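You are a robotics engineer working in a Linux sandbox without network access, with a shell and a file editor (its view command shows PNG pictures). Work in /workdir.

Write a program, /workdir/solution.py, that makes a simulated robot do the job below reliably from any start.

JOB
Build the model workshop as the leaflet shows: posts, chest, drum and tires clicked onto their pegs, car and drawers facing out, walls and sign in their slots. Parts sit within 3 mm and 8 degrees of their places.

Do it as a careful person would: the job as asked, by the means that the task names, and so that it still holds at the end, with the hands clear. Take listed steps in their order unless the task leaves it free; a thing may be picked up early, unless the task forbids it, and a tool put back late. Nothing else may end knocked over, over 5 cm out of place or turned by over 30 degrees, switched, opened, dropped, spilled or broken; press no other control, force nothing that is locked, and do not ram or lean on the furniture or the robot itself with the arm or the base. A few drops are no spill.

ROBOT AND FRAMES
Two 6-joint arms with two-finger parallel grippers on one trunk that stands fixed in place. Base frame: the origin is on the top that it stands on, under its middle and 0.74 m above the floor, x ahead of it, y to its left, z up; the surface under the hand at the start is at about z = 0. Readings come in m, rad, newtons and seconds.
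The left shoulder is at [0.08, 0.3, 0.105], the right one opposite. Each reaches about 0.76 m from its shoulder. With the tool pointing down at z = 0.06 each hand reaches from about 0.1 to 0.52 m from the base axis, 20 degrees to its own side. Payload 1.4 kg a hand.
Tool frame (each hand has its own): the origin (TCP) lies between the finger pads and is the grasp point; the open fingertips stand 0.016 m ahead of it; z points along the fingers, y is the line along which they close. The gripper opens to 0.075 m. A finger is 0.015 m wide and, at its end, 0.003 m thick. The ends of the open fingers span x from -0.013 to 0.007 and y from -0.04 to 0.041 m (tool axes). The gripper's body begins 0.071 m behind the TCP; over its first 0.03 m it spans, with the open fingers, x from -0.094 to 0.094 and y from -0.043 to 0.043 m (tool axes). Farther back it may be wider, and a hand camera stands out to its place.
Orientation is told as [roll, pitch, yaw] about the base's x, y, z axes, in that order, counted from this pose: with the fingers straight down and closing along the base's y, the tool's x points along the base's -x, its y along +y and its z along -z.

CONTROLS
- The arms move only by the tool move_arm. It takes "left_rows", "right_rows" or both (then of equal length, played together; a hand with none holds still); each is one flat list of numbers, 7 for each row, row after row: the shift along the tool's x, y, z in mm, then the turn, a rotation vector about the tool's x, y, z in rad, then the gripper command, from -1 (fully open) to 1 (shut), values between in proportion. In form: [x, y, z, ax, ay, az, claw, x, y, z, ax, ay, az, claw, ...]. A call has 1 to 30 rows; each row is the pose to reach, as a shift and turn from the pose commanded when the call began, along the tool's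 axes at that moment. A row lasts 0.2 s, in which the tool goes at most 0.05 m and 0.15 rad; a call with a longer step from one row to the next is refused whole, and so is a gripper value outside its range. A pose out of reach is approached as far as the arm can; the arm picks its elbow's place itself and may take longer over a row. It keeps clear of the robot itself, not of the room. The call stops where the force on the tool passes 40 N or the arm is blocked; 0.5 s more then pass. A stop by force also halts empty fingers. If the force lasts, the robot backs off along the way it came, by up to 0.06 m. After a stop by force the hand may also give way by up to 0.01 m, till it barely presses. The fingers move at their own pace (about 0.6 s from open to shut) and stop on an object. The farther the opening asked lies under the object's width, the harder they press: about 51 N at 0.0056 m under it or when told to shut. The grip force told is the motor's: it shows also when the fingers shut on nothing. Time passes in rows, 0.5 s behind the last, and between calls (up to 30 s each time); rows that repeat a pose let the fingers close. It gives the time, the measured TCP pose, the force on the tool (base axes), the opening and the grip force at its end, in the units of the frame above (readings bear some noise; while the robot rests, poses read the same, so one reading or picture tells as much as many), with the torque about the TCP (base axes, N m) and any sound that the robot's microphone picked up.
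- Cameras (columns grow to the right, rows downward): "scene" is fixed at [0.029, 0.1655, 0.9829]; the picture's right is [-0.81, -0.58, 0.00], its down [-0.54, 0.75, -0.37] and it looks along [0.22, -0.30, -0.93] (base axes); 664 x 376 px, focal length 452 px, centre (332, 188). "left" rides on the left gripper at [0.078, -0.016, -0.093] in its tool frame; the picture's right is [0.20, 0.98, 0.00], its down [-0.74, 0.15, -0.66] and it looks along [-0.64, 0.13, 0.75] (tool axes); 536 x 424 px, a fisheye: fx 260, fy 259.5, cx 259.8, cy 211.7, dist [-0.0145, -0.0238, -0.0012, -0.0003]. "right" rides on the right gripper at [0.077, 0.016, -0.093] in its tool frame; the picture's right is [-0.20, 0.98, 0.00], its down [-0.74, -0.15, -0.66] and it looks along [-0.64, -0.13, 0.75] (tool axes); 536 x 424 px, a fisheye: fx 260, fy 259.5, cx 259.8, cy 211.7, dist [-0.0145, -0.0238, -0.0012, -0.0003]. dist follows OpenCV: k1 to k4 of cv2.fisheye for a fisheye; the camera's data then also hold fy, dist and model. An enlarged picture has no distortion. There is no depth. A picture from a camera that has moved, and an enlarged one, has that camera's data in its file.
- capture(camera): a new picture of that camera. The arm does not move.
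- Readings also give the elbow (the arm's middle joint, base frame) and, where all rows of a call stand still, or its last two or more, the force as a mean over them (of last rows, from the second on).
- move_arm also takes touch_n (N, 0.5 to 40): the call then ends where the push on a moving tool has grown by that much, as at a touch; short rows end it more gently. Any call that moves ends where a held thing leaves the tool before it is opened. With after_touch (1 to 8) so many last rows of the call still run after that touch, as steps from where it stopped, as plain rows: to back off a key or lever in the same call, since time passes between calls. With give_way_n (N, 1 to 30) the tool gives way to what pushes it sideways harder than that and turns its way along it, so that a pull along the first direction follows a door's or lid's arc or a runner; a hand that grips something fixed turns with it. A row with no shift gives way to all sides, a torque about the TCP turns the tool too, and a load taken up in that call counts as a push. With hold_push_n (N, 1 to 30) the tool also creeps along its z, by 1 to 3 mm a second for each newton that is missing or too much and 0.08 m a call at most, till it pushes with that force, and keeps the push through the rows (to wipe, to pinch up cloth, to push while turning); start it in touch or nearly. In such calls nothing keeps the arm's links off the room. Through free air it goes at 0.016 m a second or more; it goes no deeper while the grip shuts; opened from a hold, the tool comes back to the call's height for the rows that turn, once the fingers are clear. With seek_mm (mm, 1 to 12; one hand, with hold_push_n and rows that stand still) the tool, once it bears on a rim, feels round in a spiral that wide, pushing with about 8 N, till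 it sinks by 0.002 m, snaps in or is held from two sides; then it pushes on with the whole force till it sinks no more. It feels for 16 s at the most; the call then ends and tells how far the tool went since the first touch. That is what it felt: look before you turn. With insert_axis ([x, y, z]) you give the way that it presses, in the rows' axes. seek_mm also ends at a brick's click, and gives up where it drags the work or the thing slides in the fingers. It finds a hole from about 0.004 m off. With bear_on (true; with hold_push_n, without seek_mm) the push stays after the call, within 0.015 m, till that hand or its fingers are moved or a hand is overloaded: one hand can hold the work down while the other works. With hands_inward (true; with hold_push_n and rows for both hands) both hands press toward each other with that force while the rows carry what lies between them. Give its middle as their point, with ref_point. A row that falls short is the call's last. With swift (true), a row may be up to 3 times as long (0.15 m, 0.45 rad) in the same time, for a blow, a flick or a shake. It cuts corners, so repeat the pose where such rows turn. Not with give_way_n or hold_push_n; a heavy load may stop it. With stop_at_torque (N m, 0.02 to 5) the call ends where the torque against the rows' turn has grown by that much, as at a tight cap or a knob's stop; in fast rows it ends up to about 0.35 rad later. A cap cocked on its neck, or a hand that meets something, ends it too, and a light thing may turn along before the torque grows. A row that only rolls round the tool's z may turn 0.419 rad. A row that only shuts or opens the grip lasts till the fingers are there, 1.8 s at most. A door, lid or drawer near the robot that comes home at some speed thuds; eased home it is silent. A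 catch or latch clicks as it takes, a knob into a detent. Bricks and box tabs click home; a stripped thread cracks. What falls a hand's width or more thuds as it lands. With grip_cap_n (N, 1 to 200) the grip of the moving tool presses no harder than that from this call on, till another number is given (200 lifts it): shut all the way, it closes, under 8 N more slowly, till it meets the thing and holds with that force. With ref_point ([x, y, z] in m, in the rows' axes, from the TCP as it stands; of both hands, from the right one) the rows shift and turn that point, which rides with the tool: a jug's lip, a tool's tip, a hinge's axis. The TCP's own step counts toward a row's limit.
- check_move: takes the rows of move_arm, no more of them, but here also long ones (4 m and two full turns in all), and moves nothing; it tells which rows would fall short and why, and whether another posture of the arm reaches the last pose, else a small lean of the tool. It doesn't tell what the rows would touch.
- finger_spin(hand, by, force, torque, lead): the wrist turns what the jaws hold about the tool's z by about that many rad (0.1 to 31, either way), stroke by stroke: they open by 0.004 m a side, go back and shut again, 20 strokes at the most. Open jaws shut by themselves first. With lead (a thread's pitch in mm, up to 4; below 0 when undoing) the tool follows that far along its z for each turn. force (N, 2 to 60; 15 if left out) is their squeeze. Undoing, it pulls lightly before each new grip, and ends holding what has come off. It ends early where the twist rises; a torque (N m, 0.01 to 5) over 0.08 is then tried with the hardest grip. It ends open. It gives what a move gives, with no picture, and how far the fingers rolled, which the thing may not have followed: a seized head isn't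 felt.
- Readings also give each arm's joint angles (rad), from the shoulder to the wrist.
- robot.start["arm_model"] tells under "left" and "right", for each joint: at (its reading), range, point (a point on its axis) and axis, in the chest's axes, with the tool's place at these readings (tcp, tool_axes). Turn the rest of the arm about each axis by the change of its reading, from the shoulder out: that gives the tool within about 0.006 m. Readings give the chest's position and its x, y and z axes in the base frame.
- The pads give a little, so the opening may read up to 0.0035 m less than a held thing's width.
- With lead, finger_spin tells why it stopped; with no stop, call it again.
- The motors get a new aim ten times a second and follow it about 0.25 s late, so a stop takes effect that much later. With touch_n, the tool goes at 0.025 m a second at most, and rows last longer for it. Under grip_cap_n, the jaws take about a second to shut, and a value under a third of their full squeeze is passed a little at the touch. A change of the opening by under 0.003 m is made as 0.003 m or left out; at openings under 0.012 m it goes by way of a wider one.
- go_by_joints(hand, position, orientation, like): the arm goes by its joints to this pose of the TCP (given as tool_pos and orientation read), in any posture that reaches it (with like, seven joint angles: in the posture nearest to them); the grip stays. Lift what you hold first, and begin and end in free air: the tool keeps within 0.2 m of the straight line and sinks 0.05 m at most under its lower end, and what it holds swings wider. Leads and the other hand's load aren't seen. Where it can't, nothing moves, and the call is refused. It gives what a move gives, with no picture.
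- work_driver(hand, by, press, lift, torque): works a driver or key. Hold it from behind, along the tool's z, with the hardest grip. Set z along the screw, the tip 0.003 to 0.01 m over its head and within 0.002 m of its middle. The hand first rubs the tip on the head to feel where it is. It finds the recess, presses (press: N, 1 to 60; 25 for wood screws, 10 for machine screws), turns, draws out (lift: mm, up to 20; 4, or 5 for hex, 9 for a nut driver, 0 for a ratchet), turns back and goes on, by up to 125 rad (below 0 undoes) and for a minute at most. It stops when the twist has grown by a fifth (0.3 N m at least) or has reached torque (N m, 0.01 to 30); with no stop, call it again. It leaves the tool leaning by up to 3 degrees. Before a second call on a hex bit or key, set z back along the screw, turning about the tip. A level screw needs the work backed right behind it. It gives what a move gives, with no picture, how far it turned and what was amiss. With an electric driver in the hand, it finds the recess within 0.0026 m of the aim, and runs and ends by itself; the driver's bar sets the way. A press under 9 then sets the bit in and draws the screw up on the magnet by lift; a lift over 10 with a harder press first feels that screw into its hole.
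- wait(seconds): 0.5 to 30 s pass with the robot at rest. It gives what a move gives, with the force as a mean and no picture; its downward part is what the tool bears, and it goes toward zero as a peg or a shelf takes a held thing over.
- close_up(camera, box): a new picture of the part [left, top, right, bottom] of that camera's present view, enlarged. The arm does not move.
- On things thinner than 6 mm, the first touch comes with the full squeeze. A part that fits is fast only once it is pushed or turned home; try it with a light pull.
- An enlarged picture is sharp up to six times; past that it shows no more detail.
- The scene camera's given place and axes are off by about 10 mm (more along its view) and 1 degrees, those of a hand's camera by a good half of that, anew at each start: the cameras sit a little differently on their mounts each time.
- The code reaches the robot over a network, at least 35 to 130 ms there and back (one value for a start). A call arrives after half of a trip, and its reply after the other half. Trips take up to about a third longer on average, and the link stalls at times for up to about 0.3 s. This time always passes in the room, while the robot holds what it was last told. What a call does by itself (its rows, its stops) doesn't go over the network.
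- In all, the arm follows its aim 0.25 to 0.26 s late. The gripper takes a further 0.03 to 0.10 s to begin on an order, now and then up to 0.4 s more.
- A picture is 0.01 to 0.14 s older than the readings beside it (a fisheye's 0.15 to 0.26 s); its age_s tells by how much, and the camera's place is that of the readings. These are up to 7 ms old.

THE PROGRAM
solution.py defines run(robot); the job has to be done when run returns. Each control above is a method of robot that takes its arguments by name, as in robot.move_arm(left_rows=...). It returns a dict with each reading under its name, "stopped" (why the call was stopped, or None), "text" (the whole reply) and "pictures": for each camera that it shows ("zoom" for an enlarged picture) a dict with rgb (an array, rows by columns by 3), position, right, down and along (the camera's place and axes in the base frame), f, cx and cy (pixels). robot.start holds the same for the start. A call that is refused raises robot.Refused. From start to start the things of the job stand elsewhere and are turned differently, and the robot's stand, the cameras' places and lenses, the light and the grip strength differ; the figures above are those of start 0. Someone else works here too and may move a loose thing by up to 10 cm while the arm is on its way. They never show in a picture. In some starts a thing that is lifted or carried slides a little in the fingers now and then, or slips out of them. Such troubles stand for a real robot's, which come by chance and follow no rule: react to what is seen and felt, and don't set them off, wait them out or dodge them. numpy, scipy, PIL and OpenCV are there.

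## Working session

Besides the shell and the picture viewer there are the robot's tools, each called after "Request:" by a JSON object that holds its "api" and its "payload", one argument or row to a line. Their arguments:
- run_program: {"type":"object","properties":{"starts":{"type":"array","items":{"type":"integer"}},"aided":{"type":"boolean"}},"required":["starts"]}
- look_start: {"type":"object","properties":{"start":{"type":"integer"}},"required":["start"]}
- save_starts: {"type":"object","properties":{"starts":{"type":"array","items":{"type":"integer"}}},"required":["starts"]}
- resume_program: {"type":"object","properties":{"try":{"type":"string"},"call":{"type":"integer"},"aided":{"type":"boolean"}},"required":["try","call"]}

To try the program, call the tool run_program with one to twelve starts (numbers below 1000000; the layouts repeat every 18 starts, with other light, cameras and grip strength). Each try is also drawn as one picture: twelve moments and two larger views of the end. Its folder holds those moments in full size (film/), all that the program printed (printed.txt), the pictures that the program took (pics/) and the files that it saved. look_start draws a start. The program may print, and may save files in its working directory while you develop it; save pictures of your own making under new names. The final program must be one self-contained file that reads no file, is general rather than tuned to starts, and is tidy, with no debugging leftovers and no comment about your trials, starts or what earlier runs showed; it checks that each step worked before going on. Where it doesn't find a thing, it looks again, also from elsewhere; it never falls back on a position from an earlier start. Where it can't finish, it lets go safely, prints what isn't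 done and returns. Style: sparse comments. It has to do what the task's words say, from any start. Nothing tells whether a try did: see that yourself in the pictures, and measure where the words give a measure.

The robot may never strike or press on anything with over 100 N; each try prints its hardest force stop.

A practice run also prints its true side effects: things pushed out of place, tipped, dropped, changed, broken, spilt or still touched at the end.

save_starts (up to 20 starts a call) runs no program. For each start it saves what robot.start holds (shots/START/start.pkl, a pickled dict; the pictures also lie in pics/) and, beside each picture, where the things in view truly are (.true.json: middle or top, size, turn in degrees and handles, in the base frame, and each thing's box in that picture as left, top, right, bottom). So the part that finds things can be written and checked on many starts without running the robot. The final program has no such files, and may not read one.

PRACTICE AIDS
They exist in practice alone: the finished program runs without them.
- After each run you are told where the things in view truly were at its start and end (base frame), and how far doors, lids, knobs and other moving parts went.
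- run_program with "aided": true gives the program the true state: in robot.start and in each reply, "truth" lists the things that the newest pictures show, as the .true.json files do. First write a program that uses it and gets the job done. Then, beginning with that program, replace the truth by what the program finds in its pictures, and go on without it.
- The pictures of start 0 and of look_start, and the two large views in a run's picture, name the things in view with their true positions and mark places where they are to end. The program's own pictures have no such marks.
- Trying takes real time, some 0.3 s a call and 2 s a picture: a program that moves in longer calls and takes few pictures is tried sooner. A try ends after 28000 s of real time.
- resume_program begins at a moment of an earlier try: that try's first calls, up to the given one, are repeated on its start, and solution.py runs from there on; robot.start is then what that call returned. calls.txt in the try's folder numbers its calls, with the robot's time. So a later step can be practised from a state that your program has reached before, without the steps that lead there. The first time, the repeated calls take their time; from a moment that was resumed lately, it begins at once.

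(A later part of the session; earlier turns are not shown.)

```bash
cd /workdir && cat src/j_hands.py
```

```text
# ---------------------------------------------------------------- handling the parts

def flush(local):
    """A plate's pose in the tool's frame, laid flat between the pads."""
    local = pose(swing(local[:3, 1], EY * local[1, 1])) @ local
    return shift(0, -local[1, 3], 0) @ local


class Worker(Finder):
    def look_at(self, arm, thing):
        """Fits a part that stands free, from where the arm is."""
        view = self.zoom(arm, thing.middle, thing.kind.shape.radius + 6 * MM)
        if thing.kind in WALLS:
            cov = about_point(spread((2.5, 1.5, 2), (3, 1.5, 1)), thing.T, thing.T[:3, 3], thing.T[:3, :3])
            starts = [thing.T @ turn(EX * lean * DEG) for lean in (0, -5, 5)]
            found = likeliest([self.refit(thing.kind, T, cov, view, thing, 2, thing.T) for T in starts], thing.T, cov)
        elif thing.kind is SIGN or thing.parent is self.slab:
            found = self.refit(thing.kind, thing.T, spread((3, 3, 2), 1.5 if thing.kind is SIGN else 3), view, thing)
        else:
            found = self.fit_resting(thing.kind, thing.T, view, thing)
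            if thing.kind is CHEST and drawers(view, found.T, self.screens(view, thing)) < -70:
                found.T = found.T @ turn(EZ * np.pi)
        SHOW(view, found, "look " + thing.kind.name, dd(delta(thing.T, found.T)))
        return found

    def above(self, T, opening, level):
        """The tool's pose, raised till the fingertips clear the level."""
        low = apply(T, hand_balls("right", opening)[:2 * len(FINGER), :3])[:, 2].min()
        return lifted(T, max(level + 2 * MM - low, 0))

    def roomy(self, arm, T, thing, snug):
        """The widest opening for which there is room at this pose."""
        q, blocks = arm.inverse(T)[None], self.scenery(thing)
        wide = [w for w in np.minimum([snug + 0.02, snug + 0.008], OPEN) if arm.gaps(q, w, blocks=blocks)[0] > 5 * MM]
        return max(wide, default=snug)

    def shut(self, arm, thing, index):
        kind, grasp = thing.kind, thing.kind.grasps[index]
        off = inv(arm.T) @ thing.T @ grasp
        arm.grip(0, 5, grip_cap_n=25 if kind is TIRES else 200)
        LOG("shut", round(arm.width / MM, 1), dd(delta(np.eye(4), off)))
        if not (-9.5 if kind is TIRES else -3) * MM < arm.width - kind.widths[index[0]] < 3 * MM:
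            thing.shun(index, 1)
            arm.grip(min(max(arm.width, kind.widths[index[0]]) + 2 * CLEAR, OPEN))
            thing.astray = thing.parent not in self.arms
            raise Trouble(f"the grip on the {kind.name} is amiss")
        arm.held, arm.index, thing.parent, thing.share = thing, index, arm, 1
        thing.local = pose(about(1, rotvec(off)[1]), off[:3, 3] * [1, 0, 1]) @ inv(grasp)

    def take(self, thing, move):
        arm, kind = move.arm, thing.kind
        grasp, snug = kind.grasps[move.index], kind.widths[move.index[0]] + 2 * CLEAR
        thing.put(move.start, thing.parent)
        rise = rise_of(kind, thing.T)
        hover = lifted(thing.T @ grasp, rise)
        self.park(self.other(arm))
        arm.opening = self.roomy(arm, hover, thing, snug)
        arm.travel(arm.inverse(hover))
        found = self.look_at(arm, thing)
        if found.share < 0.4:
            thing.shun(move.index, 0.5)
            self.lose(thing)
        thing.put(found.T, thing.parent)
        if np.greater(apart(kind, move.start, found.T), (7 * MM, 0.5)).any():
            raise Trouble(f"the {kind.name} has shifted")
        T = self.above(thing.T @ grasp, snug, self.level(thing.middle))
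        arm.opening = snug
        arm.slide(lifted(T, 0.8 * rise), rest=2)
        arm.slide(lifted(T, 2 * MM), 0.008)
        arm.settle(T)
        self.shut(arm, thing, move.index)
        arm.slide(lifted(arm.T, rise), 0.008)

    def fit_held(self, arm, drops, turns, mm, deg):
        """Fits the held part, supposing that it has slid down or turned in the fingers by these amounts."""
        thing, kind = arm.held, arm.held.kind
        play, points = 0.3 if kind in PLATES else 1, kind.shape.points
        points = apply(thing.T, points + unit(points - kind.shape.centre) * 4 * mm * MM)
        view, fits = arm.view(np.vstack([points, points - 0.7 * max(drops) * MM * EZ])), []
        for drop, angle in itertools.product(drops, turns):
            T = lifted(arm.T @ turn(EY * angle * DEG) @ thing.local, -drop * MM)
            T = shift(*(arm.T[:3, 1] * arm.T[2, 1] * drop * MM)) @ T
            cov = about_point(spread((mm, 0.5 * play, mm), (play, deg, play)), T, arm.T[:3, 3], arm.T[:3, :3])
            found = self.refit(kind, T, cov, view, thing, 1.5 + mm)
            off = delta(thing.T, found.T)
            fits.append((found.evidence - 5 * np.log1p(off @ inv(cov) @ off / 5), found))
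        found = max(fits, key=lambda f: f[0])[1]
        SHOW(view, found, "gauge " + kind.name, dd(delta(np.eye(4), inv(arm.T) @ found.T @ inv(thing.local))), len(fits))
        return found

    def gauge(self, arm):
        """Measures how the part sits in the fingers; the search widens if it fits worse than before."""
        thing, kind, found = arm.held, arm.held.kind, Fit(None)
        drops = (0, 7, 14, 21, 28) if kind in WALLS else (0, 7)
        if kind in PLATES:
            thing.local = flush(thing.local)
        if thing.share < 1:
            found = self.fit_held(arm, [0], [0], 1.5, 4)
        if found.share < max(thing.share - 0.08, 0.5):
            found = self.fit_held(arm, drops, [0], 2, 4)
        if found.share < 0.5:
            found = self.fit_held(arm, drops[::2], (0, -12, 12, -24, 24), 4, 12)
        if found.share < 0.4:
            return
        thing.put(found.T, arm)
        thing.share = found.share
        if kind in PLATES:
            # Its face is seen edge-on, so its lean is known better from the pads.
            top = shift(0, 0, kind.shape.hi[2])
            thing.local = thing.local @ top @ turn(EX * thing.local[1, 2] / thing.local[1, 1]) @ inv(top)
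        i = arm.index[0]
        likeness = (kind.grasps[i, :, :3, :3] * thing.local[:3, :3].T).sum((1, 2))
        arm.index = i, (likeness - kind.costs[i]).argmax()

    def witness(self, arm, target):
        """Measures the held part against the slab with the other hand's camera."""
        thing, other = arm.held, self.other(arm)
        view = other.view(np.vstack([apply(thing.T, thing.kind.shape.points), target + ring(0.07, 0)]))
        slab = self.fit_slab(view)
        if slab.share < 0.6 or slab.count < 90:
            return False
        view.T = self.slab.T @ inv(slab.T) @ view.T
        mm, deg = ((2.5, 0.6, 2.5), (0.7, 2, 0.7)) if thing.kind in PLATES else ((0.8, 0.4, 0.8), 1.5)
        cov = about_point(spread(mm, deg), thing.T, arm.T[:3, 3], arm.T[:3, :3])
        found = self.refit(thing.kind, thing.T, cov, view, thing, 3)
        SHOW(view, found, "witness " + thing.kind.name, dd(delta(np.eye(4), inv(thing.T) @ found.T)))
        if found.share > 0.45:
            off = delta(np.eye(4), inv(thing.T) @ found.T) * ([1, 0, 1, 0, 1, 0] if thing.kind in PLATES else 1)
            thing.local = thing.local @ nudge(np.eye(4), off)
        return found.share > 0.45

    def post_witness(self, arm, target):
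        """Brings the other camera to where it sees the held part from the side."""
        thing, other = arm.held, self.other(arm)
        own = unit((arm.T @ arm.mount)[:3, 3] - target)
        telling = thing.T[:3, 1] if thing.kind in PLATES else unit(np.cross(own, EZ))

        def cost(E, Q):
            d = unit(E[:, :3, 3] - target)
            fresh = 3 * (other.effort(Q) < 0.25) + 0.05 * other.effort(Q)
            return 3 * np.abs(d[:, 2] - 0.68) - 1.5 * np.abs(d @ telling) + 4 * norm(E[:, :3, 3] - target) + fresh
        other.opening = OPEN
        for q in other.vantages(target, (0.15, 0.32), cost, 3, 0.028, thing):
            path = other.way(q)
            if path:
                other.follow(path)
                return True
        return False

    def let_go(self, arm, rise, parent=None):
        thing, T = arm.held, arm.T
        thing.put(thing.T, parent)
        arm.held = None
        arm.grip(self.roomy(arm, T, thing, thing.kind.widths[arm.index[0]] + 2 * CLEAR))
        LOG("opened", dd(delta(T, arm.T)), arm.force)
        arm.slide(lifted(T, rise), 0.008)

    def set_down(self, thing, move):
        arm, kind = move.arm, thing.kind
        slant = inv(kind.grasps[move.index]) @ kind.grasps[move.release]
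        rise = rise_of(kind, move.goal)
        self.park(self.other(arm))
        arm.travel(arm.inverse(lifted(move.goal @ inv(thing.local) @ slant, rise)))
        self.gauge(arm)
        T, level = move.goal @ inv(thing.local) @ slant, self.level(move.goal[:3, 3], kind)
        T = lifted(T, level - apply(T @ thing.local, kind.shape.points)[:, 2].min())
        T = self.above(T, arm.width + 2 * CLEAR, level)
        self.approach(arm, lifted(T, 3 * MM))
        arm.settle(T)
        self.let_go(arm, rise)
        thing.put(move.goal)
        found = self.look_at(arm, thing)
        if found.share < 0.5:
            self.lose(thing, "did not stay as it was put")
        thing.put(found.T)

    def approach(self, arm, T):
        """Takes the held part straight to the pose, unless it has slid so far that the hand no longer fits there."""
        q = arm.inverse(T)
        if arm.room(q) < 0 or arm.gaps(q[None], arm.width)[0] < -MM:
            raise Trouble(f"the {arm.held.kind.name} sits badly in the fingers")
        arm.slide(T, 0.006)

    def hand_over(self, thing, move):
        giver, taker, kind = move.arm, self.other(move.arm), thing.kind
        grasp = kind.grasps[move.release]
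        self.park(taker)
        giver.travel(giver.inverse(move.goal @ inv(thing.local)))
        self.gauge(giver)
        taker.opening = 0.03
        taker.travel(taker.inverse(thing.T @ grasp @ BACK_OFF))
        for back, mm in ((0.025, 5), (0.005, 2)):
            view = taker.view(apply(thing.T, kind.shape.points))
            cov = about_point(spread(mm, mm / 4), thing.T, (thing.T @ grasp)[:3, 3])
            found = self.refit(kind, thing.T, cov, view, thing, mm)
            SHOW(view, found, "meet", dd(delta(thing.T @ grasp, found.T @ grasp)))
            if found.share > 0.45:
                thing.put(found.T, giver)
            taker.slide(thing.T @ grasp @ shift(0, 0, -back), 0.008)
        taker.settle(thing.T @ grasp)
        self.shut(taker, thing, move.release)
        LOG("both", giver.force, taker.force)
        giver.held = None
        giver.grip(0.025)
        giver.slide(giver.T @ BACK_OFF)

    def aim(self, thing, seat, height, aside=0.0):
        return self.slab.T @ shift(0, -aside, height) @ seat @ inv(thing.local)

    def miss(self, thing, seat):
        """How far the part's feet are beside the seat and above it, and how much it is askew."""
        off = inv(self.slab.T @ seat) @ thing.T
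        feet = apply(off, thing.kind.feet) - thing.kind.feet
        LOG("   miss", (feet / MM).round(2).ravel(), (rotvec(off) / DEG).round(2), getattr(thing.parent, "force", ""))
        return norm(feet[:, :2]).max(), feet[:, 2].max(), norm(rotvec(off)[:3 if thing.kind.order else 2])

    def measure(self, arm, seat, witnessed):
        target = apply(self.slab.T, seat[:3, 3])
        self.gauge(arm)
        self.check_slab(arm, None if arm.held.kind in PLATES else target)
        return witnessed and self.witness(arm, target)

    def line_up(self, arm, seat, wary):
        """Brings the held part just over its seat; if wary, the other camera watches too."""
        thing, kind, witnessed = arm.held, arm.held.kind, False
        for k in range(6):
            if wary and not witnessed and k in (1, 2):
                witnessed = self.watching or self.post_witness(arm, apply(self.slab.T, seat[:3, 3]) + 0.02 * EZ)
            witnessed = self.measure(arm, seat, witnessed)
            self.watching = witnessed if k else self.watching
            if self.miss(thing, seat)[0] < (0.4 + 0.1 * k) * MM * (2 if kind in (CAR, SIGN) else 1) and k > 1:
                break
            T = self.aim(thing, seat, kind.sink + (1.5 if k else 4) * MM, 4 * MM * (kind is SIDE_WALL and not k))
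            self.approach(arm, T)
            arm.settle(T, apply(thing.local, kind.feet), (0.45 if k else 1.2) * MM, 8)

    def lower(self, arm, seat, feel):
        """Bears down lightly, feeling for the opening if need be, and tells whether the part has entered it."""
        thing, kind = arm.held, arm.held.kind

        def entered(depth):
            return self.clicked or self.miss(thing, seat)[1] < kind.sink - depth * MM
        arm.press(3 if kind is CAR else 5, 12)
        LOG("light")
        for way in (4.5 * EY, 6 * EX) if kind in WALLS else ():
            if not entered(6):
                arm.press(3, 29, thing.T[:3, :3] @ way * MM)
                LOG("rubbed")
        if feel and kind not in (CAR, SIGN) and not entered(5):
            arm.press(8, seek_mm=6)
            LOG("sought")
        return entered(4)

    def ease(self, arm, seat):
        """Takes the strain out of a part that has entered its seat, and tells whether it is all the way down."""
        thing, kind = arm.held, arm.held.kind
        for k in range(3):
            if k or kind is not CAR:
                T = self.aim(thing, seat, (1.5 if kind is CAR else 0.3) * MM)
                arm.slide(T, 0.003)
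                arm.settle(T, tries=2)
            self.measure(arm, seat, self.watching)
            LOG("eased")
            beside, height, askew = self.miss(thing, seat)
            if self.clicked or (np.array([beside, height, askew]) < kind.slack).all():
                return True
            if height > kind.sink - 3 * MM or beside > 4 * MM:
                break
        return False

    def sink(self, arm, seat, feel):
        """Lowers the part into its seat and tells whether it went home."""
        self.clicked = False
        if not (self.lower(arm, seat, feel) and (self.clicked or self.ease(arm, seat))):
            return False
        if arm.held.kind not in PEGGED:
            return True
        for force in (14, 22, 30, 30):
            arm.press(force)
            LOG("pushed", force, self.clicked, arm.force)
            if self.clicked:
                break
        arm.press(2)
        return self.clicked

    def insert(self, thing, move):
        arm, kind = move.arm, thing.kind
        seat, self.watching = inv(self.slab.T) @ move.goal, False
        self.park(self.other(arm))
        arm.travel(arm.inverse(self.aim(thing, seat, rise_of(kind, move.goal), 8 * MM * (kind is SIDE_WALL))))
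        for attempt in range(6):
            self.line_up(arm, seat, attempt in (2, 3, 4))
            if self.sink(arm, seat, attempt % 2 and (attempt > 1 or kind not in WALLS)):
                LOG("HOME", kind.name, attempt)
                self.park(self.other(arm))
                return self.let_go(arm, kind.rise + 5 * MM, self.slab)
            LOG("MISSED", kind.name, attempt)
            arm.slide(lifted(arm.T, kind.sink + 5 * MM - self.miss(thing, seat)[1]), 0.006)
        raise Trouble(f"the {kind.name} does not go into its place")

    def inspect(self, thing, seat, arm):
        """Tells whether a part that was let go sits in its seat; in doubt, it is looked at from other sides."""
        kind, seen, best = thing.kind, [], Fit(None)

        def cost(d):
            return 4 * np.abs(d[:, 2] - 0.85) + 0.5 * d @ self.slab.T[:3, 1] - (cdist(d, seen).min(1) if seen else 0)
        for k in range(3):
            if k or arm is None:
                arm = self.visit(thing.middle, (0.18, 0.28), cost, arm, thing)
            if arm is None:
                break
            self.check_slab(arm)
            seen.append(unit((arm.T @ arm.mount)[:3, 3] - thing.middle))
            found = self.look_at(arm, thing)
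            distance, angle = apart(kind, found.T, self.slab.T @ seat)
            LOG("inspected", kind.name, round(distance / MM, 1), round(angle / DEG, 1))
            if found.share > 0.45 - 0.05 * k and distance < (2.1 + 0.2 * k) * MM and angle < (2.5 if kind in WALLS else 4) * DEG:
                return True
            if found.evidence > best.evidence:
                best, local = found, inv(self.slab.T) @ found.T
        if best.share < 0.45:
            self.lose(thing, "is not in its place")
        thing.local = local
        return False

    def straighten(self, thing, seat):
        """Sets a wall that leans in its slot upright, with a light pinch; returns the arm that did it."""
        kind, blocks = thing.kind, self.scenery(thing)
        costs = np.array([grasp_costs(arm, kind, (self.slab.T @ seat)[None], blocks)[0] for arm in self.arms])
        a, i, j = np.unravel_index(costs.argmin(), costs.shape)
        if costs[a, i, j] == np.inf:
            raise Trouble(f"the {kind.name} leans and is out of reach")
        arm, pinch = self.arms[a], seat @ kind.grasps[i, j]
        self.park(self.other(arm))
        arm.opening = 0.028
        arm.travel(arm.inverse(lifted(self.slab.T @ pinch, kind.rise)))
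        self.check_slab(arm)
        arm.slide(self.slab.T @ pinch, 0.008)
        arm.settle(self.slab.T @ pinch)
        arm.grip(0, 7, grip_cap_n=10)
        LOG("straightened", kind.name, arm.width, arm.force)
        arm.grip(0.02)
        arm.slide(lifted(arm.T, kind.rise), 0.008)
        thing.put(self.slab.T @ seat, self.slab)
        return arm

    def confirm(self, thing, seat, arm=None):
        """Counts a part as built in if it clicked or is seen in its seat."""
        for _ in range(3):
            if thing.kind in PEGGED or self.inspect(thing, seat, arm):
                thing.put(self.slab.T @ seat, self.slab)
                thing.seat = seat
                return True
            if thing.kind not in WALLS or norm(thing.local[:3, 3] - seat[:3, 3]) > 3.5 * MM:
                break
            arm = self.straighten(thing, seat)
        thing.seat = None
        return False
```

```bash
cd /workdir && cat src/k_job.py; cat src/z_debug.py; cat sm.sh lg.sh ed.py py
```

```text
# ---------------------------------------------------------------- the job

NEEDS = {DECK: POST, CAR: DECK, SIGN: SIDE_WALL}


class Job(Worker):
    def guarded(self, action, *arguments):
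        try:
            return action(*arguments)
        except (Trouble, self.robot.Refused) as trouble:
            LOG("TROUBLE", trouble)
            print(trouble)

    def take_stock(self):
        for arm in self.arms:
            arm.follow([arm.q, arm.q - [0, 0.25, 0, 0, 0, 0]])
        for arm in self.arms:
            self.calibrate(arm, 7)
        LOG("misfit", round(self.calibration.misfit), self.calibration.moves)
        self.slab = Thing(SLAB, self.calibration.slab, False)
        views = self.survey(SURVEY)
        if not any(self.find_rack(self.survey(SURVEY[:3], slant) if slant else views[:3]) for slant in (0, 0.2, 0.3)):
            raise Trouble("the walls were not found")
        racked = [Thing(kind, self.rack @ slot) for kind, slot in zip((LONG_WALL, SIDE_WALL, SIDE_WALL, SIGN), RACK_SLOTS)]
        self.things = [self.slab] + racked + [Thing(kind) for kind in (DECK, CAR, CHEST, DRUM, POST, POST, TIRES)]
        for thing in self.things[1:]:
            for wall in racked[:3]:
                wall.astray = wall is thing
            self.guarded(self.find, thing, views)
        for arm in self.arms:
            self.guarded(self.sight_fingers, arm)
        return True

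    def withdraw(self, arm):
        """Leaves tight quarters, straight up or back along the fingers."""
        if arm.gaps(arm.q[None], load=arm.load(), blocks=self.scenery(arm.held))[0] > (12 if arm.held else 8) * MM:
            return
        steps = np.arange(1, 9) * 5 * MM
        ways = [[lifted(arm.T, h) for h in steps], [arm.T @ shift(0, 0, -h) for h in steps]][:1 if arm.held else 2]
        ways = [Q[arm.room(Q) > 0] for Q in arm.inverse(np.array(ways))]
        ways = [Q for Q in ways if len(Q)]
        if ways:
            arm.slide(arm.forward(max(ways, key=lambda Q: arm.gaps(Q, blocks=self.scenery(arm.held)).sum())[-1]), 0.008)

    def regain(self):
        """Frees the hands and looks for what has gone astray."""
        for arm in sorted(self.arms, key=lambda a: a.held is not None):
            self.withdraw(arm)
        if self.slab.astray:
            self.find_slab()
        for thing in [t for t in self.things if t.astray]:
            self.find(thing)

    def plan(self, thing, seat, *without):
        return Planner(self, thing, self.slab.T @ seat, self.scenery(thing, *without)).next_move()

    def coming(self, seat):
        """Where the parts of the steps before this seat's will stand."""
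        before = itertools.takewhile(lambda step: step[1] is not seat, STEPS)
        return [b for kind, place in before for b in Thing(kind, self.slab.T @ place).blocks()]

    def plan_aside(self, thing, seat, keep_free=()):
        now = self.scenery(thing)
        return Planner(self, thing, self.slab.T @ seat, now + self.coming(seat) + list(keep_free)).next_move(now)

    def bring(self, thing, seat, keep_free=None):
        """Brings the part to its seat or, given room to keep free, out of the way."""
        upset = False
        for _ in range(14):
            try:
                if upset:
                    self.regain()
                if thing not in self.things:
                    break
                move = self.plan(thing, seat) if keep_free is None else self.plan_aside(thing, seat, keep_free)
                if move is None:
                    LOG("==== no plan", thing.kind.name)
                    break
                LOG("====", thing.kind.name, move.arm.hand, move.end, round(move.cost, 1), move.index, move.release, "tilt", round(np.arccos(-(move.goal @ thing.kind.grasps[move.release])[2, 2]) / DEG))
                if move.arm.held is None:
                    self.take(thing, move)
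                {"seat": self.insert, "spot": self.set_down, "hand": self.hand_over}[move.end](thing, move)
                if keep_free is not None:
                    return True
                if move.end == "seat" and self.confirm(thing, seat, move.arm):
                    return True
                upset = False
            except (Trouble, self.robot.Refused) as trouble:
                LOG("TROUBLE", trouble)
                print(trouble)
                upset = True
        self.empty_hands()
        return False

    def empty_hands(self):
        """Puts down what is still held: at a free spot, or else right below."""
        for arm in self.arms:
            try:
                if arm.held:
                    self.withdraw(arm)
                    move = self.plan_aside(arm.held, self.open_seat(arm.held.kind))
                    if move:
                        self.set_down(arm.held, move)
            except Trouble as trouble:
                print(trouble)
            if arm.held:
                low = apply(arm.held.T, arm.held.kind.shape.points)[:, 2].min()
                arm.slide(lifted(arm.T, self.level(arm.held.middle) - low), 0.005, touch_n=8)
                arm.held.astray = True
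                self.let_go(arm, 0.03)
            self.withdraw(arm)

    def loose(self, kind=None):
        return [t for t in self.things[1:] if t.seat is None and kind in (None, t.kind)]

    def open_steps(self):
        return [(kind, seat) for kind, seat in STEPS if not any(t.seat is seat for t in self.things)]

    def open_seat(self, kind):
        return next(seat for other, seat in self.open_steps() if other is kind)

    def clear_around(self, thing, seat):
        """Moves aside a loose part that keeps the hand from this one."""
        for other in sorted(self.loose(), key=lambda t: norm(t.middle - thing.middle))[1:4]:
            if other.kind not in WALLS and self.plan(thing, seat, other):
                if self.bring(other, self.open_seat(other.kind), [Block(60, 60, (0, 6), shift(*thing.middle[:2], 0))]):
                    return True
        return False

    def keep_sign_in_reach(self):
        for sign in self.loose(SIGN):
            seat = self.open_seat(SIGN)
            later = self.scenery(*self.loose()) + self.coming(seat)
            if not Planner(self, sign, self.slab.T @ seat, later).next_move():
                self.bring(sign, seat, [])

    def try_step(self, kind, seat):
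        """One go at a step; tells whether there is no use in another."""
        self.regain()
        moves = [(self.plan(thing, seat), thing) for thing in self.loose(kind)]
        if any(move for move, _ in moves):
            return self.bring(min(moves, key=lambda m: m[0].cost if m[0] else np.inf)[1], seat)
        LOG("==== stuck", kind.name)
        return not any(self.clear_around(thing, seat) for thing in self.loose(kind))

    def do_step(self, kind, seat):
        if not self.loose(kind):
            self.things.append(Thing(kind))
        for _ in range(3):
            if self.guarded(self.try_step, kind, seat):
                break

    def review(self, redo):
        """Looks over the parts that are not clicked fast; those of the given kinds are put back if they have moved."""
        for thing in [t for t in self.things if t.seat is not None and t.kind in (CAR, *PLATES)]:
            seat = thing.seat
            self.guarded(self.regain)
            self.guarded(self.confirm, thing, seat)
            if thing.seat is None and thing.kind in redo:
                self.do_step(thing.kind, seat)

    def build(self):
        for kind, seat in self.open_steps():
            if kind in (LONG_WALL, SIGN):
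                self.review((CAR, *WALLS))
            if kind is LONG_WALL:
                self.guarded(self.keep_sign_in_reach)
            if all(other is not NEEDS.get(kind) for other, _ in self.open_steps()):
                self.do_step(kind, seat)
        self.review([SIGN])

    def leave(self):
        if self.rack is not None:
            self.empty_hands()
        for arm in self.arms:
            self.park(arm)


def run(robot):
    job = Job(robot)
    if job.guarded(job.take_stock):
        job.guarded(job.build)
    job.guarded(job.leave)
    left = [kind.name for kind, _ in job.open_steps()]
    print("not done: " + ", ".join(left) if left else "the workshop is built")


# ---- debugging layer (development only)
import pickle as _pk, time as _tm, traceback as _tb
np.set_printoptions(precision=3, suppress=True, linewidth=200, legacy='1.25')
def dd(d): return np.r_[d[:3]*1000,d[3:]/DEG].round(2)
def _strip(r):
    r=dict(r);r['pictures']={k:{a:b for a,b in p.items() if a!='rgb'} for k,p in (r.get('pictures') or {}).items()};return r
class Rec:
    def __init__(s,robot):
        s._r=robot;s.start=robot.start;s.Refused=robot.Refused;s.n=0;s.clock=0;s.truth=robot.start.get('truth')
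        s._f=not isinstance(robot.__class__.__dict__.get('replay'),int);s._all=[];s._lines=[];s._put('start',{},robot.start)
    def _put(s,name,k,r):
        s._all.append((name,k,_strip(r)))
        if len(s._all)%300==0: s.save()
    def save(s):
        if s._f:
            with open('rec.pkl','wb') as f: _pk.dump(s._all,f)
            with open('log.txt','w') as f: f.write('\n'.join(s._lines)+'\n')
    def __getattr__(s,name):
        def f(**k):
            r=getattr(s._r,name)(**k);s.n+=1;s.clock=r.get('clock',s.clock);s._put(name,k,r);s.last=r
            if r.get('truth'): s.truth=r['truth']
            if r.get('stopped'): LOG('STOP',r['stopped'][:90])
            if r.get('heard'): LOG('SOUND',r['heard'])
            return r
        return f
REC=[None]
def LOG(*a):
    r=REC[0];t=' '.join([f'[{r.n} {r.clock:.0f}s]']+[str(x) for x in a]);r._lines.append(t)
    if not r._f: print(t)
def overlay(v,f=(),txt=None,sc=1):
    im=(np.clip(v.rgb,0,1)[:,:,::-1]*255).astype(np.uint8).copy()
    if sc!=1: im=cv2.resize(im,None,fx=sc,fy=sc,interpolation=cv2.INTER_CUBIC)
    for ff in (f if isinstance(f,(list,tuple)) else [f]):
      for c in ff.contours:
        if c.view is v and hasattr(c,'backed'):
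            for u,b in zip(v.project(apply(ff.T,c.local)),c.backed):
                cv2.circle(im,(int(u[0]*sc),int(u[1]*sc)),1,(0,255,0) if b>0.5 else (255,0,255),-1)
    if txt: cv2.putText(im,txt,(3,40),0,0.6,(255,255,0),2)
    return im
def SHOW(v,f,name,*a):
    r=REC[0];LOG(name,f'share {f.share:.2f} n {f.count:.0f}',*a)
    if r._f: cv2.imwrite(f'o{r.n:04d}_{name}.jpg',overlay(v,f,f'{r.n} {name} {f.share:.2f}'),[1,85])
CASES=[]
_refit=Finder.refit
def _spy(s,kind,T,cov,view,thing=None,mm=4,mean=None):
    f=_refit(s,kind,T,cov,view,thing,mm,mean)
    CASES.append(dict(n=REC[0].n,kind=kind.name,T=T,cov=cov,mm=mm,mean=mean,found=f.T,share=f.share,cam=view.T,mount=view.arm.mount,width=view.width,
        others=[(t.kind.name,t.T) for t in s.things if t is not thing and t is not s.slab and not t.astray]))
    return f
Finder.refit=_spy
_save=Rec.save
def _save2(s):
    _save(s)
    if s._f: _pk.dump(CASES,open('cases.pkl','wb'))
Rec.save=_save2
_run=run
def run(robot):
    REC[0]=robot=Rec(robot);t0=_tm.time()
    try: _run(robot)
    except Exception: LOG(_tb.format_exc());print(_tb.format_exc()[-600:])
    finally:
        LOG('real',round(_tm.time()-t0));robot.capture(camera='scene');robot.save()
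SNAPS={}
_view=Arm.view
def _spyview(s,*a,**k):
    v=_view(s,*a,**k);c=s.cell
    SNAPS[REC[0].n]=dict(T=v.T,q=v.q,hand=s.hand,rack=c.rack,arms=[dict(offsets=a.offsets,drift=a.drift,mount=a.mount,reading=a.reading,width=a.width,opening=a.opening,index=a.index) for a in c.arms],
        things=[(t.kind.name,t.local,None if t.parent is None else 'slab' if t.parent is c.slab else t.parent.hand,t.astray,t.seat) for t in c.things],slab=c.slab and c.slab.T)
    return v
Arm.view=_spyview
_save3=Rec.save
def _save4(s):
    _save3(s)
    if s._f: _pk.dump(SNAPS,open('snaps.pkl','wb'))
Rec.save=_save4
#!/bin/bash
# short story of runs
for d in runs/$1*; do echo "## $d $(grep -h ' real ' $d/log.txt | tail -1) $(grep -h misfit $d/log.txt|cut -d']' -f2-)"; grep -h "HOME\|TROUBLE\|FATAL\|stuck\|no plan\|STOP\|thud\|Error" $d/log.txt | grep -v "sank and bears" | sed -E 's/^\[([0-9]+) [0-9]+s\] HOME (.*) ([0-9])$/\2:\3/; s/^\[([0-9]+) [0-9]+s\] /\n  @\1 /; s/stopped in row [0-9]+ //' | cut -c1-90 | tr '\n' ' ' | sed 's/   */ | /g'; echo; done
#!/bin/bash
# lg.sh 16_6 lo hi [pattern]
d=$(ls -d runs/$(printf %03d ${1%_*})_start${1#*_}); awk -v a=$2 -v b=$3 '{n=substr($1,2)+0} n>=a&&n<=b' $d/log.txt | grep -E "${4:-.}" | sed -E 's/^\[([0-9]+) [0-9]+s\]/\1/; s/  +/ /g; s/\[ /[/g; s/share //' | cut -c1-170
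def sub(f,a,b,n=1):
    f=f if '/' in f else [x for x in __import__('glob').glob('/workdir/src/'+f+'_*.py')][0]
    s=open(f).read();assert s.count(a)>=1,(f,a);open(f,'w').write(s.replace(a,b) if n==0 else s.replace(a,b,n))
#!/bin/bash
cd /workdir; export OMP_NUM_THREADS=1 OPENBLAS_NUM_THREADS=1 PYTHONPATH=/workdir:$PYTHONPATH; exec python3 "$@"
```

```bash
cd /workdir && for r in 9 17 12 16; do echo == $r; grep -n "TROUBLE the slab" -B5 runs/018_start$r/log.txt | cut -c1-130 | tail -14; done; sed -n 1,140p src/c_vision.py | sed -n 48,140p
```

```text
== 9
486-[744 1088s] slab share 0.95 n 484 [ 0.51  0.12  0.51 -0.08 -0.15 -0.18]
487-[745 1088s] look car share 0.59 n 441 [ 2.09  1.22 -1.18  1.13 -0.37  0.91]
488-[745 1088s] inspected car 2.5 1.5
489-[747 1091s] slab share 0.85 n 83 [ 0.09 -0.02 -0.47 -0.15  0.41  0.17]
490-[748 1091s] slab share 0.86 n 60 [-0.17 -0.08  0.22 -0.    0.45  0.33]
491:[748 1091s] TROUBLE the slab is not where it was
== 17
776-[1262 1710s] slab share 0.65 n 193 [-0.89 -2.83 -1.45  0.35  0.31 -0.02]
777-[1263 1710s] look side wall share 0.78 n 394 [ 0.11  2.11 -0.86  0.08 -0.32 -0.11]
778-[1263 1710s] inspected side wall 2.2 0.3
779-[1265 1717s] slab share 0.62 n 296 [-0.71  3.73 -0.24 -0.58 -0.4  -0.02]
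780-[1266 1717s] slab share 0.46 n 78 [-1.22  2.66  1.22 -0.43 -0.3  -0.15]
781:[1266 1717s] TROUBLE the slab is not where it was
== 12
== 16

    def rays(self, uv):
        m = (np.asarray(uv, float) - self.c) / self.f
        if self.dist is not None:
            r, grid = np.maximum(norm(m), 1e-9), np.linspace(0, 1.5, 400)
            m = m * (np.tan(np.interp(r, self.bend(grid), grid)) / r)[..., None]
        return unit(np.concatenate([m, np.ones_like(m[..., :1])], -1)) @ self.T[:3, :3].T

    def scale(self, shape, T):
        """Pixels to the metre at the near side of a shape."""
        eye = apply(inv(T), self.eye)
        return self.f[0] / max(norm(eye - np.clip(eye, shape.lo, shape.hi)), 0.08)

    def on_level(self, uv, z):
        D = self.rays(uv)
        return self.eye + D * ((z - self.eye[2]) / np.minimum(D[..., 2], -1e-3))[..., None]

    def shows(self, uv, margin=3):
        ok = ((uv > margin) & (uv < self.size - margin)).all(-1)
        return ok if self.dist is None else ok & (norm(uv - self.c) < 0.97 * self.f[0] - margin)

    def cue(self, name):
        if name not in self.cues:
            self.cues[name] = self.make_cue(name)
        return self.cues[name]

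    def make_cue(self, name):
        if name == "smooth":
            return cv2.GaussianBlur(self.rgb, (0, 0), 0.7)
        if name == "hsv":
            return cv2.cvtColor(self.cue("smooth"), cv2.COLOR_RGB2HSV)
        if name == "any":
            return np.sqrt(self.cue("smooth") + 0.02)
        r, g, b = cv2.split(self.cue("smooth"))
        if name in ("light", "dark"):
            light = np.sqrt((r + g + b) / 3 + 0.02)
            return 2 * light if name == "light" else -2 * light
        if name == "sooty":
            return cv2.morphologyEx(self.cue("dark"), cv2.MORPH_CLOSE, disc(int(self.f[0] / 200) * 2 + 3))
        if name == "paint":
            return 2 * (np.minimum(r, g) - b) / (np.maximum(r, g) + 0.1)
        hue, sat, val = cv2.split(self.cue("hsv"))
        if name == "rubber":
            small = cv2.resize(val, np.int32(self.size * 180 / self.f), interpolation=cv2.INTER_AREA)
            core = cv2.morphologyEx(cv2.medianBlur(small, 3), cv2.MORPH_OPEN, disc(7))
            around = cv2.morphologyEx(core, cv2.MORPH_CLOSE, disc(25))
            core = cv2.morphologyEx(core, cv2.MORPH_CLOSE, disc(7))
            return cv2.resize(np.float32(ramp(core / (around + 0.01), 0.93, 0.7)), self.size)
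        middle, half, lo, hi, slope = HUES[name]
        off = wrap(hue - middle, 360)
        return np.float32(ramp(np.abs(off), half + 5, half - 2) * ramp(sat + slope * off, lo, hi) * ramp(val, 0.06, 0.14))

    def read(self, name, uv):
        uv = np.asarray(uv, np.float32) - 0.5
        if uv.ndim == 2:
            return self.read(name, uv[:, None] + 0.5)[:, 0]
        return cv2.remap(self.cue(name), uv, None, cv2.INTER_LINEAR, borderMode=cv2.BORDER_REPLICATE)


class Shape:
    """Convex pieces and flat marks."""

    def __init__(self, solids, marks=(), creases=0.3):
        self.solids, self.marks, self.creases = list(solids), list(marks), creases
        self.points = np.vstack([s.points for s in self.solids])
        self.lo, self.hi = self.points.min(0), self.points.max(0)
        self.centre = (self.lo + self.hi) / 2
        self.radius = norm(self.points - self.centre).max()

    def entry(self, T, eye, D, grow=0.0, colour=None):
        eye, D = apply(inv(T), eye), D @ T[:3, :3]
        t = np.full(len(D), np.inf)
        for s in self.solids:
            if colour is None or s.colour == colour:
                to = s.centre - eye
                near = np.flatnonzero(norm(np.cross(D, to)) < (s.radius + 2 * abs(grow)) * norm(D))
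                if len(near):
                    t[near] = np.minimum(t[near], s.entry(eye, D[near], grow))
        return t

    def edges(self, eye):
        """The edges that face the eye, as ends, outward ways, cues, weights and whether they are rims."""
        A, B, O, cue, weight, rim = [], [], [], [], [], []
        for s in self.solids:
            if s.colour is None:
                continue
            front = (s.n @ eye + s.d > 0)[s.sides]
            outline = front[:, 0] != front[:, 1]
            keep = outline | (front[:, 0] & s.sharp & (self.creases > 0))
            A += list(s.ends[keep, 0])
            B += list(s.ends[keep, 1])
            O += list(s.n[s.sides[keep]].sum(1))
            cue += [s.colour if o else "any" for o in outline[keep]]
```

```bash
cd /workdir && sed -n 140,265p src/c_vision.py; cat fake.py dev.py snap.py
```

```text
            cue += [s.colour if o else "any" for o in outline[keep]]
            weight += [1.0 if o else self.creases for o in outline[keep]]
            rim += list(outline[keep])
        for a, b, away, facing, name, w in self.marks:
            if facing @ unit(eye - a) > 0.08:
                for store, value in zip((A, B, O, cue, weight, rim), (a, b, away, name, w, False)):
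                    store.append(value)
        return [np.array(v) for v in (A, B, O, cue, weight, rim)]


class Contour:
    """Points on the visible edges of a shape in one view."""

    def __init__(self, shape, T, view, blockers=(), spacing=5.0):
        self.view, self.uv = view, ()
        A, B, O, cue, weight, rim = shape.edges(apply(inv(T), view.eye))
        if not len(A):
            return
        length = norm(B - A)
        ends = np.cumsum(length)
        step = max(0.5 * spacing / view.scale(shape, T), ends[-1] / 6000)
        at = np.arange(step / 2, ends[-1], step)
        e = np.searchsorted(ends, at)
        P = apply(T, B[e] + (A[e] - B[e]) * ((ends[e] - at) / length[e])[:, None])
        uv = view.project(P)
        along = view.project(P + unit(B - A)[e] @ T[:3, :3].T * step) - uv
        shown = view.shows(uv) & ((P - view.eye) @ view.T[:3, 2] > 0.01)
        keep = np.diff(np.cumsum(norm(along) * shown) // spacing, prepend=0) > 0
        keep[keep] = shape.entry(T, view.eye, P[keep] - view.eye, -0.1 * MM) > 0.999
        for other, at_pose, grow in blockers:
            keep[keep] = other.entry(at_pose, view.eye, P[keep] - view.eye, grow) > 1
        P, uv, e, n = P[keep], uv[keep], e[keep], unit(along[keep, ::-1] * [1, -1])
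        n *= np.where(((view.project(P + O[e] @ T[:3, :3].T * 1e-4) - uv) * n).sum(1) < 0, -1, 1)[:, None]
        self.cue, self.weight = cue[e].astype("U8"), weight[e]
        beside = view.rays(uv + 2 * n)
        for colour in set(self.cue[rim[e]]):
            inner = np.flatnonzero(rim[e] & (self.cue == colour))
            inner = inner[np.isfinite(shape.entry(T, view.eye, beside[inner], colour=colour))]
            self.cue[inner] = "any"
            self.weight[inner] *= shape.creases
        keep = self.weight > 0.05
        self.cue, self.weight, self.edge = self.cue[keep], self.weight[keep], e[keep]
        self.local, self.uv, self.n = apply(inv(T), P[keep]), uv[keep], n[keep]

    def contrast(self, shifts, gap=1.0):
        """How edge-like the picture is at each point, for each of its shifts."""
        out, at = np.zeros(shifts.shape[:2], np.float32), self.uv[:, None] + shifts
        n, side = self.n[:, None], self.n[:, None, ::-1] * [1, -1]

        def fall(name, i, by):
            return sum(self.view.read(name, at[i] + k * side[i] - by * n[i])
                       - self.view.read(name, at[i] + k * side[i] + by * n[i]) for k in (-1, 1)) / 2

        for name in set(self.cue):
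            i = np.flatnonzero(self.cue == name)
            if name == "any":
                out[i] = 1.2 * norm(fall("any", i, gap))
            elif name in HUES:
                out[i] = 3 * norm(fall("any", i, gap)) * (0.08 + np.clip(1.5 * fall(name, i, gap + 1), 0, 1))
            else:
                out[i] = np.maximum(fall(name, i, gap), 0)
        return out

    def scan(self, reach):
        self.step = max(0.5, reach / 24)
        self.s = np.arange(-int(reach / self.step) - 1, int(reach / self.step) + 2) * self.step
        self.strength = self.contrast(self.s[:, None] * self.n[:, None], max(1.0, self.step))

    def offsets(self, T):
        return ((self.view.project(apply(T, self.local)) - self.uv) * self.n).sum(1)

    def slopes(self, T):
        P = apply(T, self.local)
        uv = self.view.project(P)
        G = np.stack([((self.view.project(P + 1e-5 * e) - uv) * self.n).sum(1) for e in np.eye(3)], 1) / 1e-5
        return np.c_[G, np.cross(P - T[:3, 3], G)]

    def peaks(self, offsets, width):
        """The edge that each point most likely belongs to, and how sure that is."""
        S = self.strength
        top = (S[:, 1:-1] >= S[:, :-2]) & (S[:, 1:-1] > S[:, 2:])
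        merit = top * np.sqrt(S[:, 1:-1]) * np.exp(-0.5 * ((self.s[1:-1] - offsets[:, None]) / width) ** 2)
        i, k = np.arange(len(S)), merit.argmax(1) + 1
        a, b, c = S[i, k - 1], S[i, k], S[i, k + 1]
        fine = np.clip(0.5 * (c - a) / np.maximum(2 * b - a - c, 1e-6), -0.5, 0.5)
        return self.s[k] + fine * self.step, ramp(b, 0.03, 0.15) * (merit.max(1) > 0)


class Fit:
    """A pose with the share of edges that back it, their number, their lead over the rest, and its covariance."""

    def __init__(self, T, share=0.0, count=0.0, cov=None, contours=()):
        self.T, self.share, self.count, self.cov, self.contours = T, share, count, cov, contours
        self.evidence = count * (1 - 0.4 / share) if share > 0 else -50.0


def spread(mm, deg):
    return np.diag(np.r_[np.broadcast_to(mm, 3) * MM, np.broadcast_to(deg, 3) * DEG] ** 2)


def about_point(cov, T, point, axes=np.eye(3)):
    """The covariance of the pose T, from one that holds for turns about a point, along the given axes."""
    A = np.kron(np.eye(2), axes)
    A[:3, 3:] = np.cross(np.eye(3), T[:3, 3] - point).T @ axes
    return A @ cov @ A.T


def sweep(shape, T, cov, view, blockers, reach, count=3):
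    """The shifts of the pose, by up to `reach` pixels, at which its edges meet the picture's best."""
    small = view.shrunk(max(reach / 20, 1))
    contour = Contour(shape, T, small, blockers, max(3.0, small.size[0] / 50))
    if len(contour.uv) < 8:
        return []
    grid = np.stack(np.meshgrid(*[np.linspace(-1, 1, 31)] * 2), -1) * min(reach, 20)
    S = contour.contrast(np.broadcast_to(grid.reshape(-1, 2), (len(contour.uv), 31 * 31, 2)), 1.5)
    merit = cv2.GaussianBlur((contour.weight @ (S / (S + 0.2))).reshape(31, 31), (0, 0), 0.7)
    tops = merit == cv2.dilate(merit, np.ones((5, 5), np.uint8))
    middle = apply(T, contour.local.mean(0))
    J = (small.project(middle + 1e-5 * np.eye(3)) - small.project(middle)).T / 1e-5
    move = cov[:3, :3] @ J.T @ inv(J @ cov[:3, :3] @ J.T)
    return [shift(*(move @ d)) @ T for d in grid[tops][np.argsort(-merit[tops])[:count]]]


def search(contours, T, mean, cov, count):
    """The best few poses within the scanned reach, by mean shift from many starts."""
    J, S = np.vstack([c.slopes(T) for c in contours]), np.vstack([c.strength for c in contours])
# kinematic stand-in for the robot: checks row limits and code paths, no pictures
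from dev import *
S=pickle.load(open('shots/0/start.pkl','rb'))
class Fake:
    Refused=Exception;replay=1
    def __init__(s): s.start=S;s.T={h:toolpose(S,h) for h in HANDS};s.t=0
    def move_arm(s,**k):
        for h in HANDS:
            if h+'_rows' in k:
                R=np.reshape(k[h+'_rows'],(-1,7));assert len(R)<=30,len(R)
                P=[s.T[h]]+[s.T[h]@pose(rot(r[3:6]),r[:3]*MM) for r in R]
                for a,b in zip(P,P[1:]): d=delta(a,b);assert norm(d[:3])<0.05 and norm(d[3:])<0.15,d
                s.T[h]=P[-1];s.t+=0.5+0.2*len(R)
        r=dict(S,clock=s.t)
        from scipy.spatial.transform import Rotation as Ro
        for h in HANDS: r[h+'_tool_pos']=s.T[h][:3,3];r[h+'_orientation']=Ro.from_matrix(s.T[h][:3,:3]@DOWN).as_euler('xyz')
        return r
if __name__=='__main__':
    f=Fake();c=Cell(f);print([a.q for a in c.arms]);c.rise();print([a.q for a in c.arms])
    for arm in c.arms:
        c.park(c.other(arm));print('park',f.t,c.other(arm).T[:3,3])
        for k in range(6):
            t0=time.time();Q=arm.vantages(np.array([0.3,0,0.02]),(0.17,0.33),lambda E,Q:c.rng.random(len(Q)));t1=time.time()
            arm.travel(Q[0]);print(Q[0],arm.T[:3,3],round(f.t,1),round(t1-t0,2),round(time.time()-t1,2))
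    c.calibration.slab=shift(0.3,0,0.02);print(np.sqrt(np.diag(c.calibration.doubt(arm,Q)[0])))
import glob,pickle,time,sys
_src=''.join(open(f).read() for f in sorted(glob.glob('/workdir/src/[a-y]_*.py')))
open('/tmp/src.py','w').write(_src);exec(compile(_src,'/tmp/src.py','exec'))
np.set_printoptions(precision=3,suppress=True,linewidth=170,legacy='1.25')
from mont import mont
def load(d,img=True):
    L={p['name']:p for p in pickle.load(open(d+'/log.pkl','rb'))}
    if img:
        for n,p in L.items(): p['rgb']=cv2.imread(f'{d}/{n}.png')[:,:,::-1].copy()
    return L
def campose(p):
    U,_,V=np.linalg.svd(np.array([p['right'],p['down'],p['along']]).T);return pose(U@V,p['position'])
def overlay(v,f,txt=None,sc=1):
    im=(np.clip(v.rgb,0,1)[:,:,::-1]*255).astype(np.uint8).copy()
    if sc!=1: im=cv2.resize(im,None,fx=sc,fy=sc,interpolation=cv2.INTER_CUBIC)
    for ff in (f if isinstance(f,list) else [f]):
      for c in ff.contours:
        if c.view is v:
            for u,b in zip(v.project(apply(ff.T,c.local)),c.backed):
                cv2.circle(im,(int(u[0]*sc),int(u[1]*sc)),1,(0,255,0) if b>0.5 else (255,0,255),-1)
    if txt: cv2.putText(im,txt,(3,20),0,0.7,(255,255,0),2)
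    return im
def dd(d): return np.r_[d[:3]*1000,d[3:]/DEG].round(2)
FINGERBOX=Shape([Solid([(x,s*y,z) for x,y,z in [(8,37,17),(-14,37,17),(8,42,17),(-14,42,17),(8,37,-75),(8,62,-75),(-95,37,-75),(-95,62,-75)]]) for s in(-1,1)]+[box((-95,10),65,(-160,-68))])
def toolpose(st,h):
    r=st[h+'_orientation'];return pose(rot(EZ*r[2])@rot(EY*r[1])@rot(EX*r[0])@np.diag([-1.,1,-1]),st[h+'_tool_pos'])
from rep import *
import dev
dev.LOG=dev.SHOW=lambda *a:None
KINDS={k.name:k for k in (SLAB,POST,DRUM,TIRES,CHEST,DECK,CAR,LONG_WALL,SIDE_WALL,SIGN)}
def rdir(r): return f'/workdir/runs/{int(r.split("_")[0]):03d}_start{r.split("_")[1]}'
@functools.cache
def snaps(r): return pickle.load(open(rdir(r)+'/snaps.pkl','rb'))
@functools.cache
def recs(r): return records(rdir(r))
def at(r,n):
    "job and view at picture n"
    d=rdir(r);s=snaps(r)[n]
    job=Job(type('R',(),dict(start=withpics(d,0,recs(r)[0][2]),Refused=ZeroDivisionError)))
    for a,x in zip(job.arms,s['arms']): a.__dict__.update(x)
    job.rack=s['rack']
    if job.rack is not None: job.fixed=furniture(job.rack)
    if s['slab'] is not None: job.slab=Thing(SLAB,s['slab'],False)
    for name,local,parent,astray,seat in s['things']:
        t=job.slab if name=='slab' else Thing(KINDS[name],local,astray);t.seat=None if seat is None else next(x for k,x in STEPS if np.allclose(x,seat,atol=2e-3))
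        if parent: t.parent=job.slab if parent=='slab' else job.arms[HANDS.index(parent)]
        if parent in HANDS: t.parent.held=t
        job.things.append(t)
    p=list(withpics(d,n,recs(r)[n][2])['pictures'].values())[0];v=View(p,s['T']);v.arm=job.arms[HANDS.index(s['hand'])];v.q=s['q'];v.width=v.arm.width
    return job,v
def truth(r,n,name): return [t for t in recs(r)[n][2].get('truth',[]) if name in t['name']]
def grid(ims,cols,sc=1,out='v/a.png'):
    ims=[cv2.resize(i,None,fx=sc,fy=sc,interpolation=cv2.INTER_AREA) for i in ims];h=max(i.shape[0] for i in ims);w=max(i.shape[1] for i in ims)
    G=np.zeros((h*-(-len(ims)//cols),w*cols,3),np.uint8)
    for k,i in enumerate(ims): G[k//cols*h:k//cols*h+i.shape[0],k%cols*w:k%cols*w+i.shape[1]]=i if i.ndim==3 else i[...,None]
    cv2.imwrite(out,G)
```

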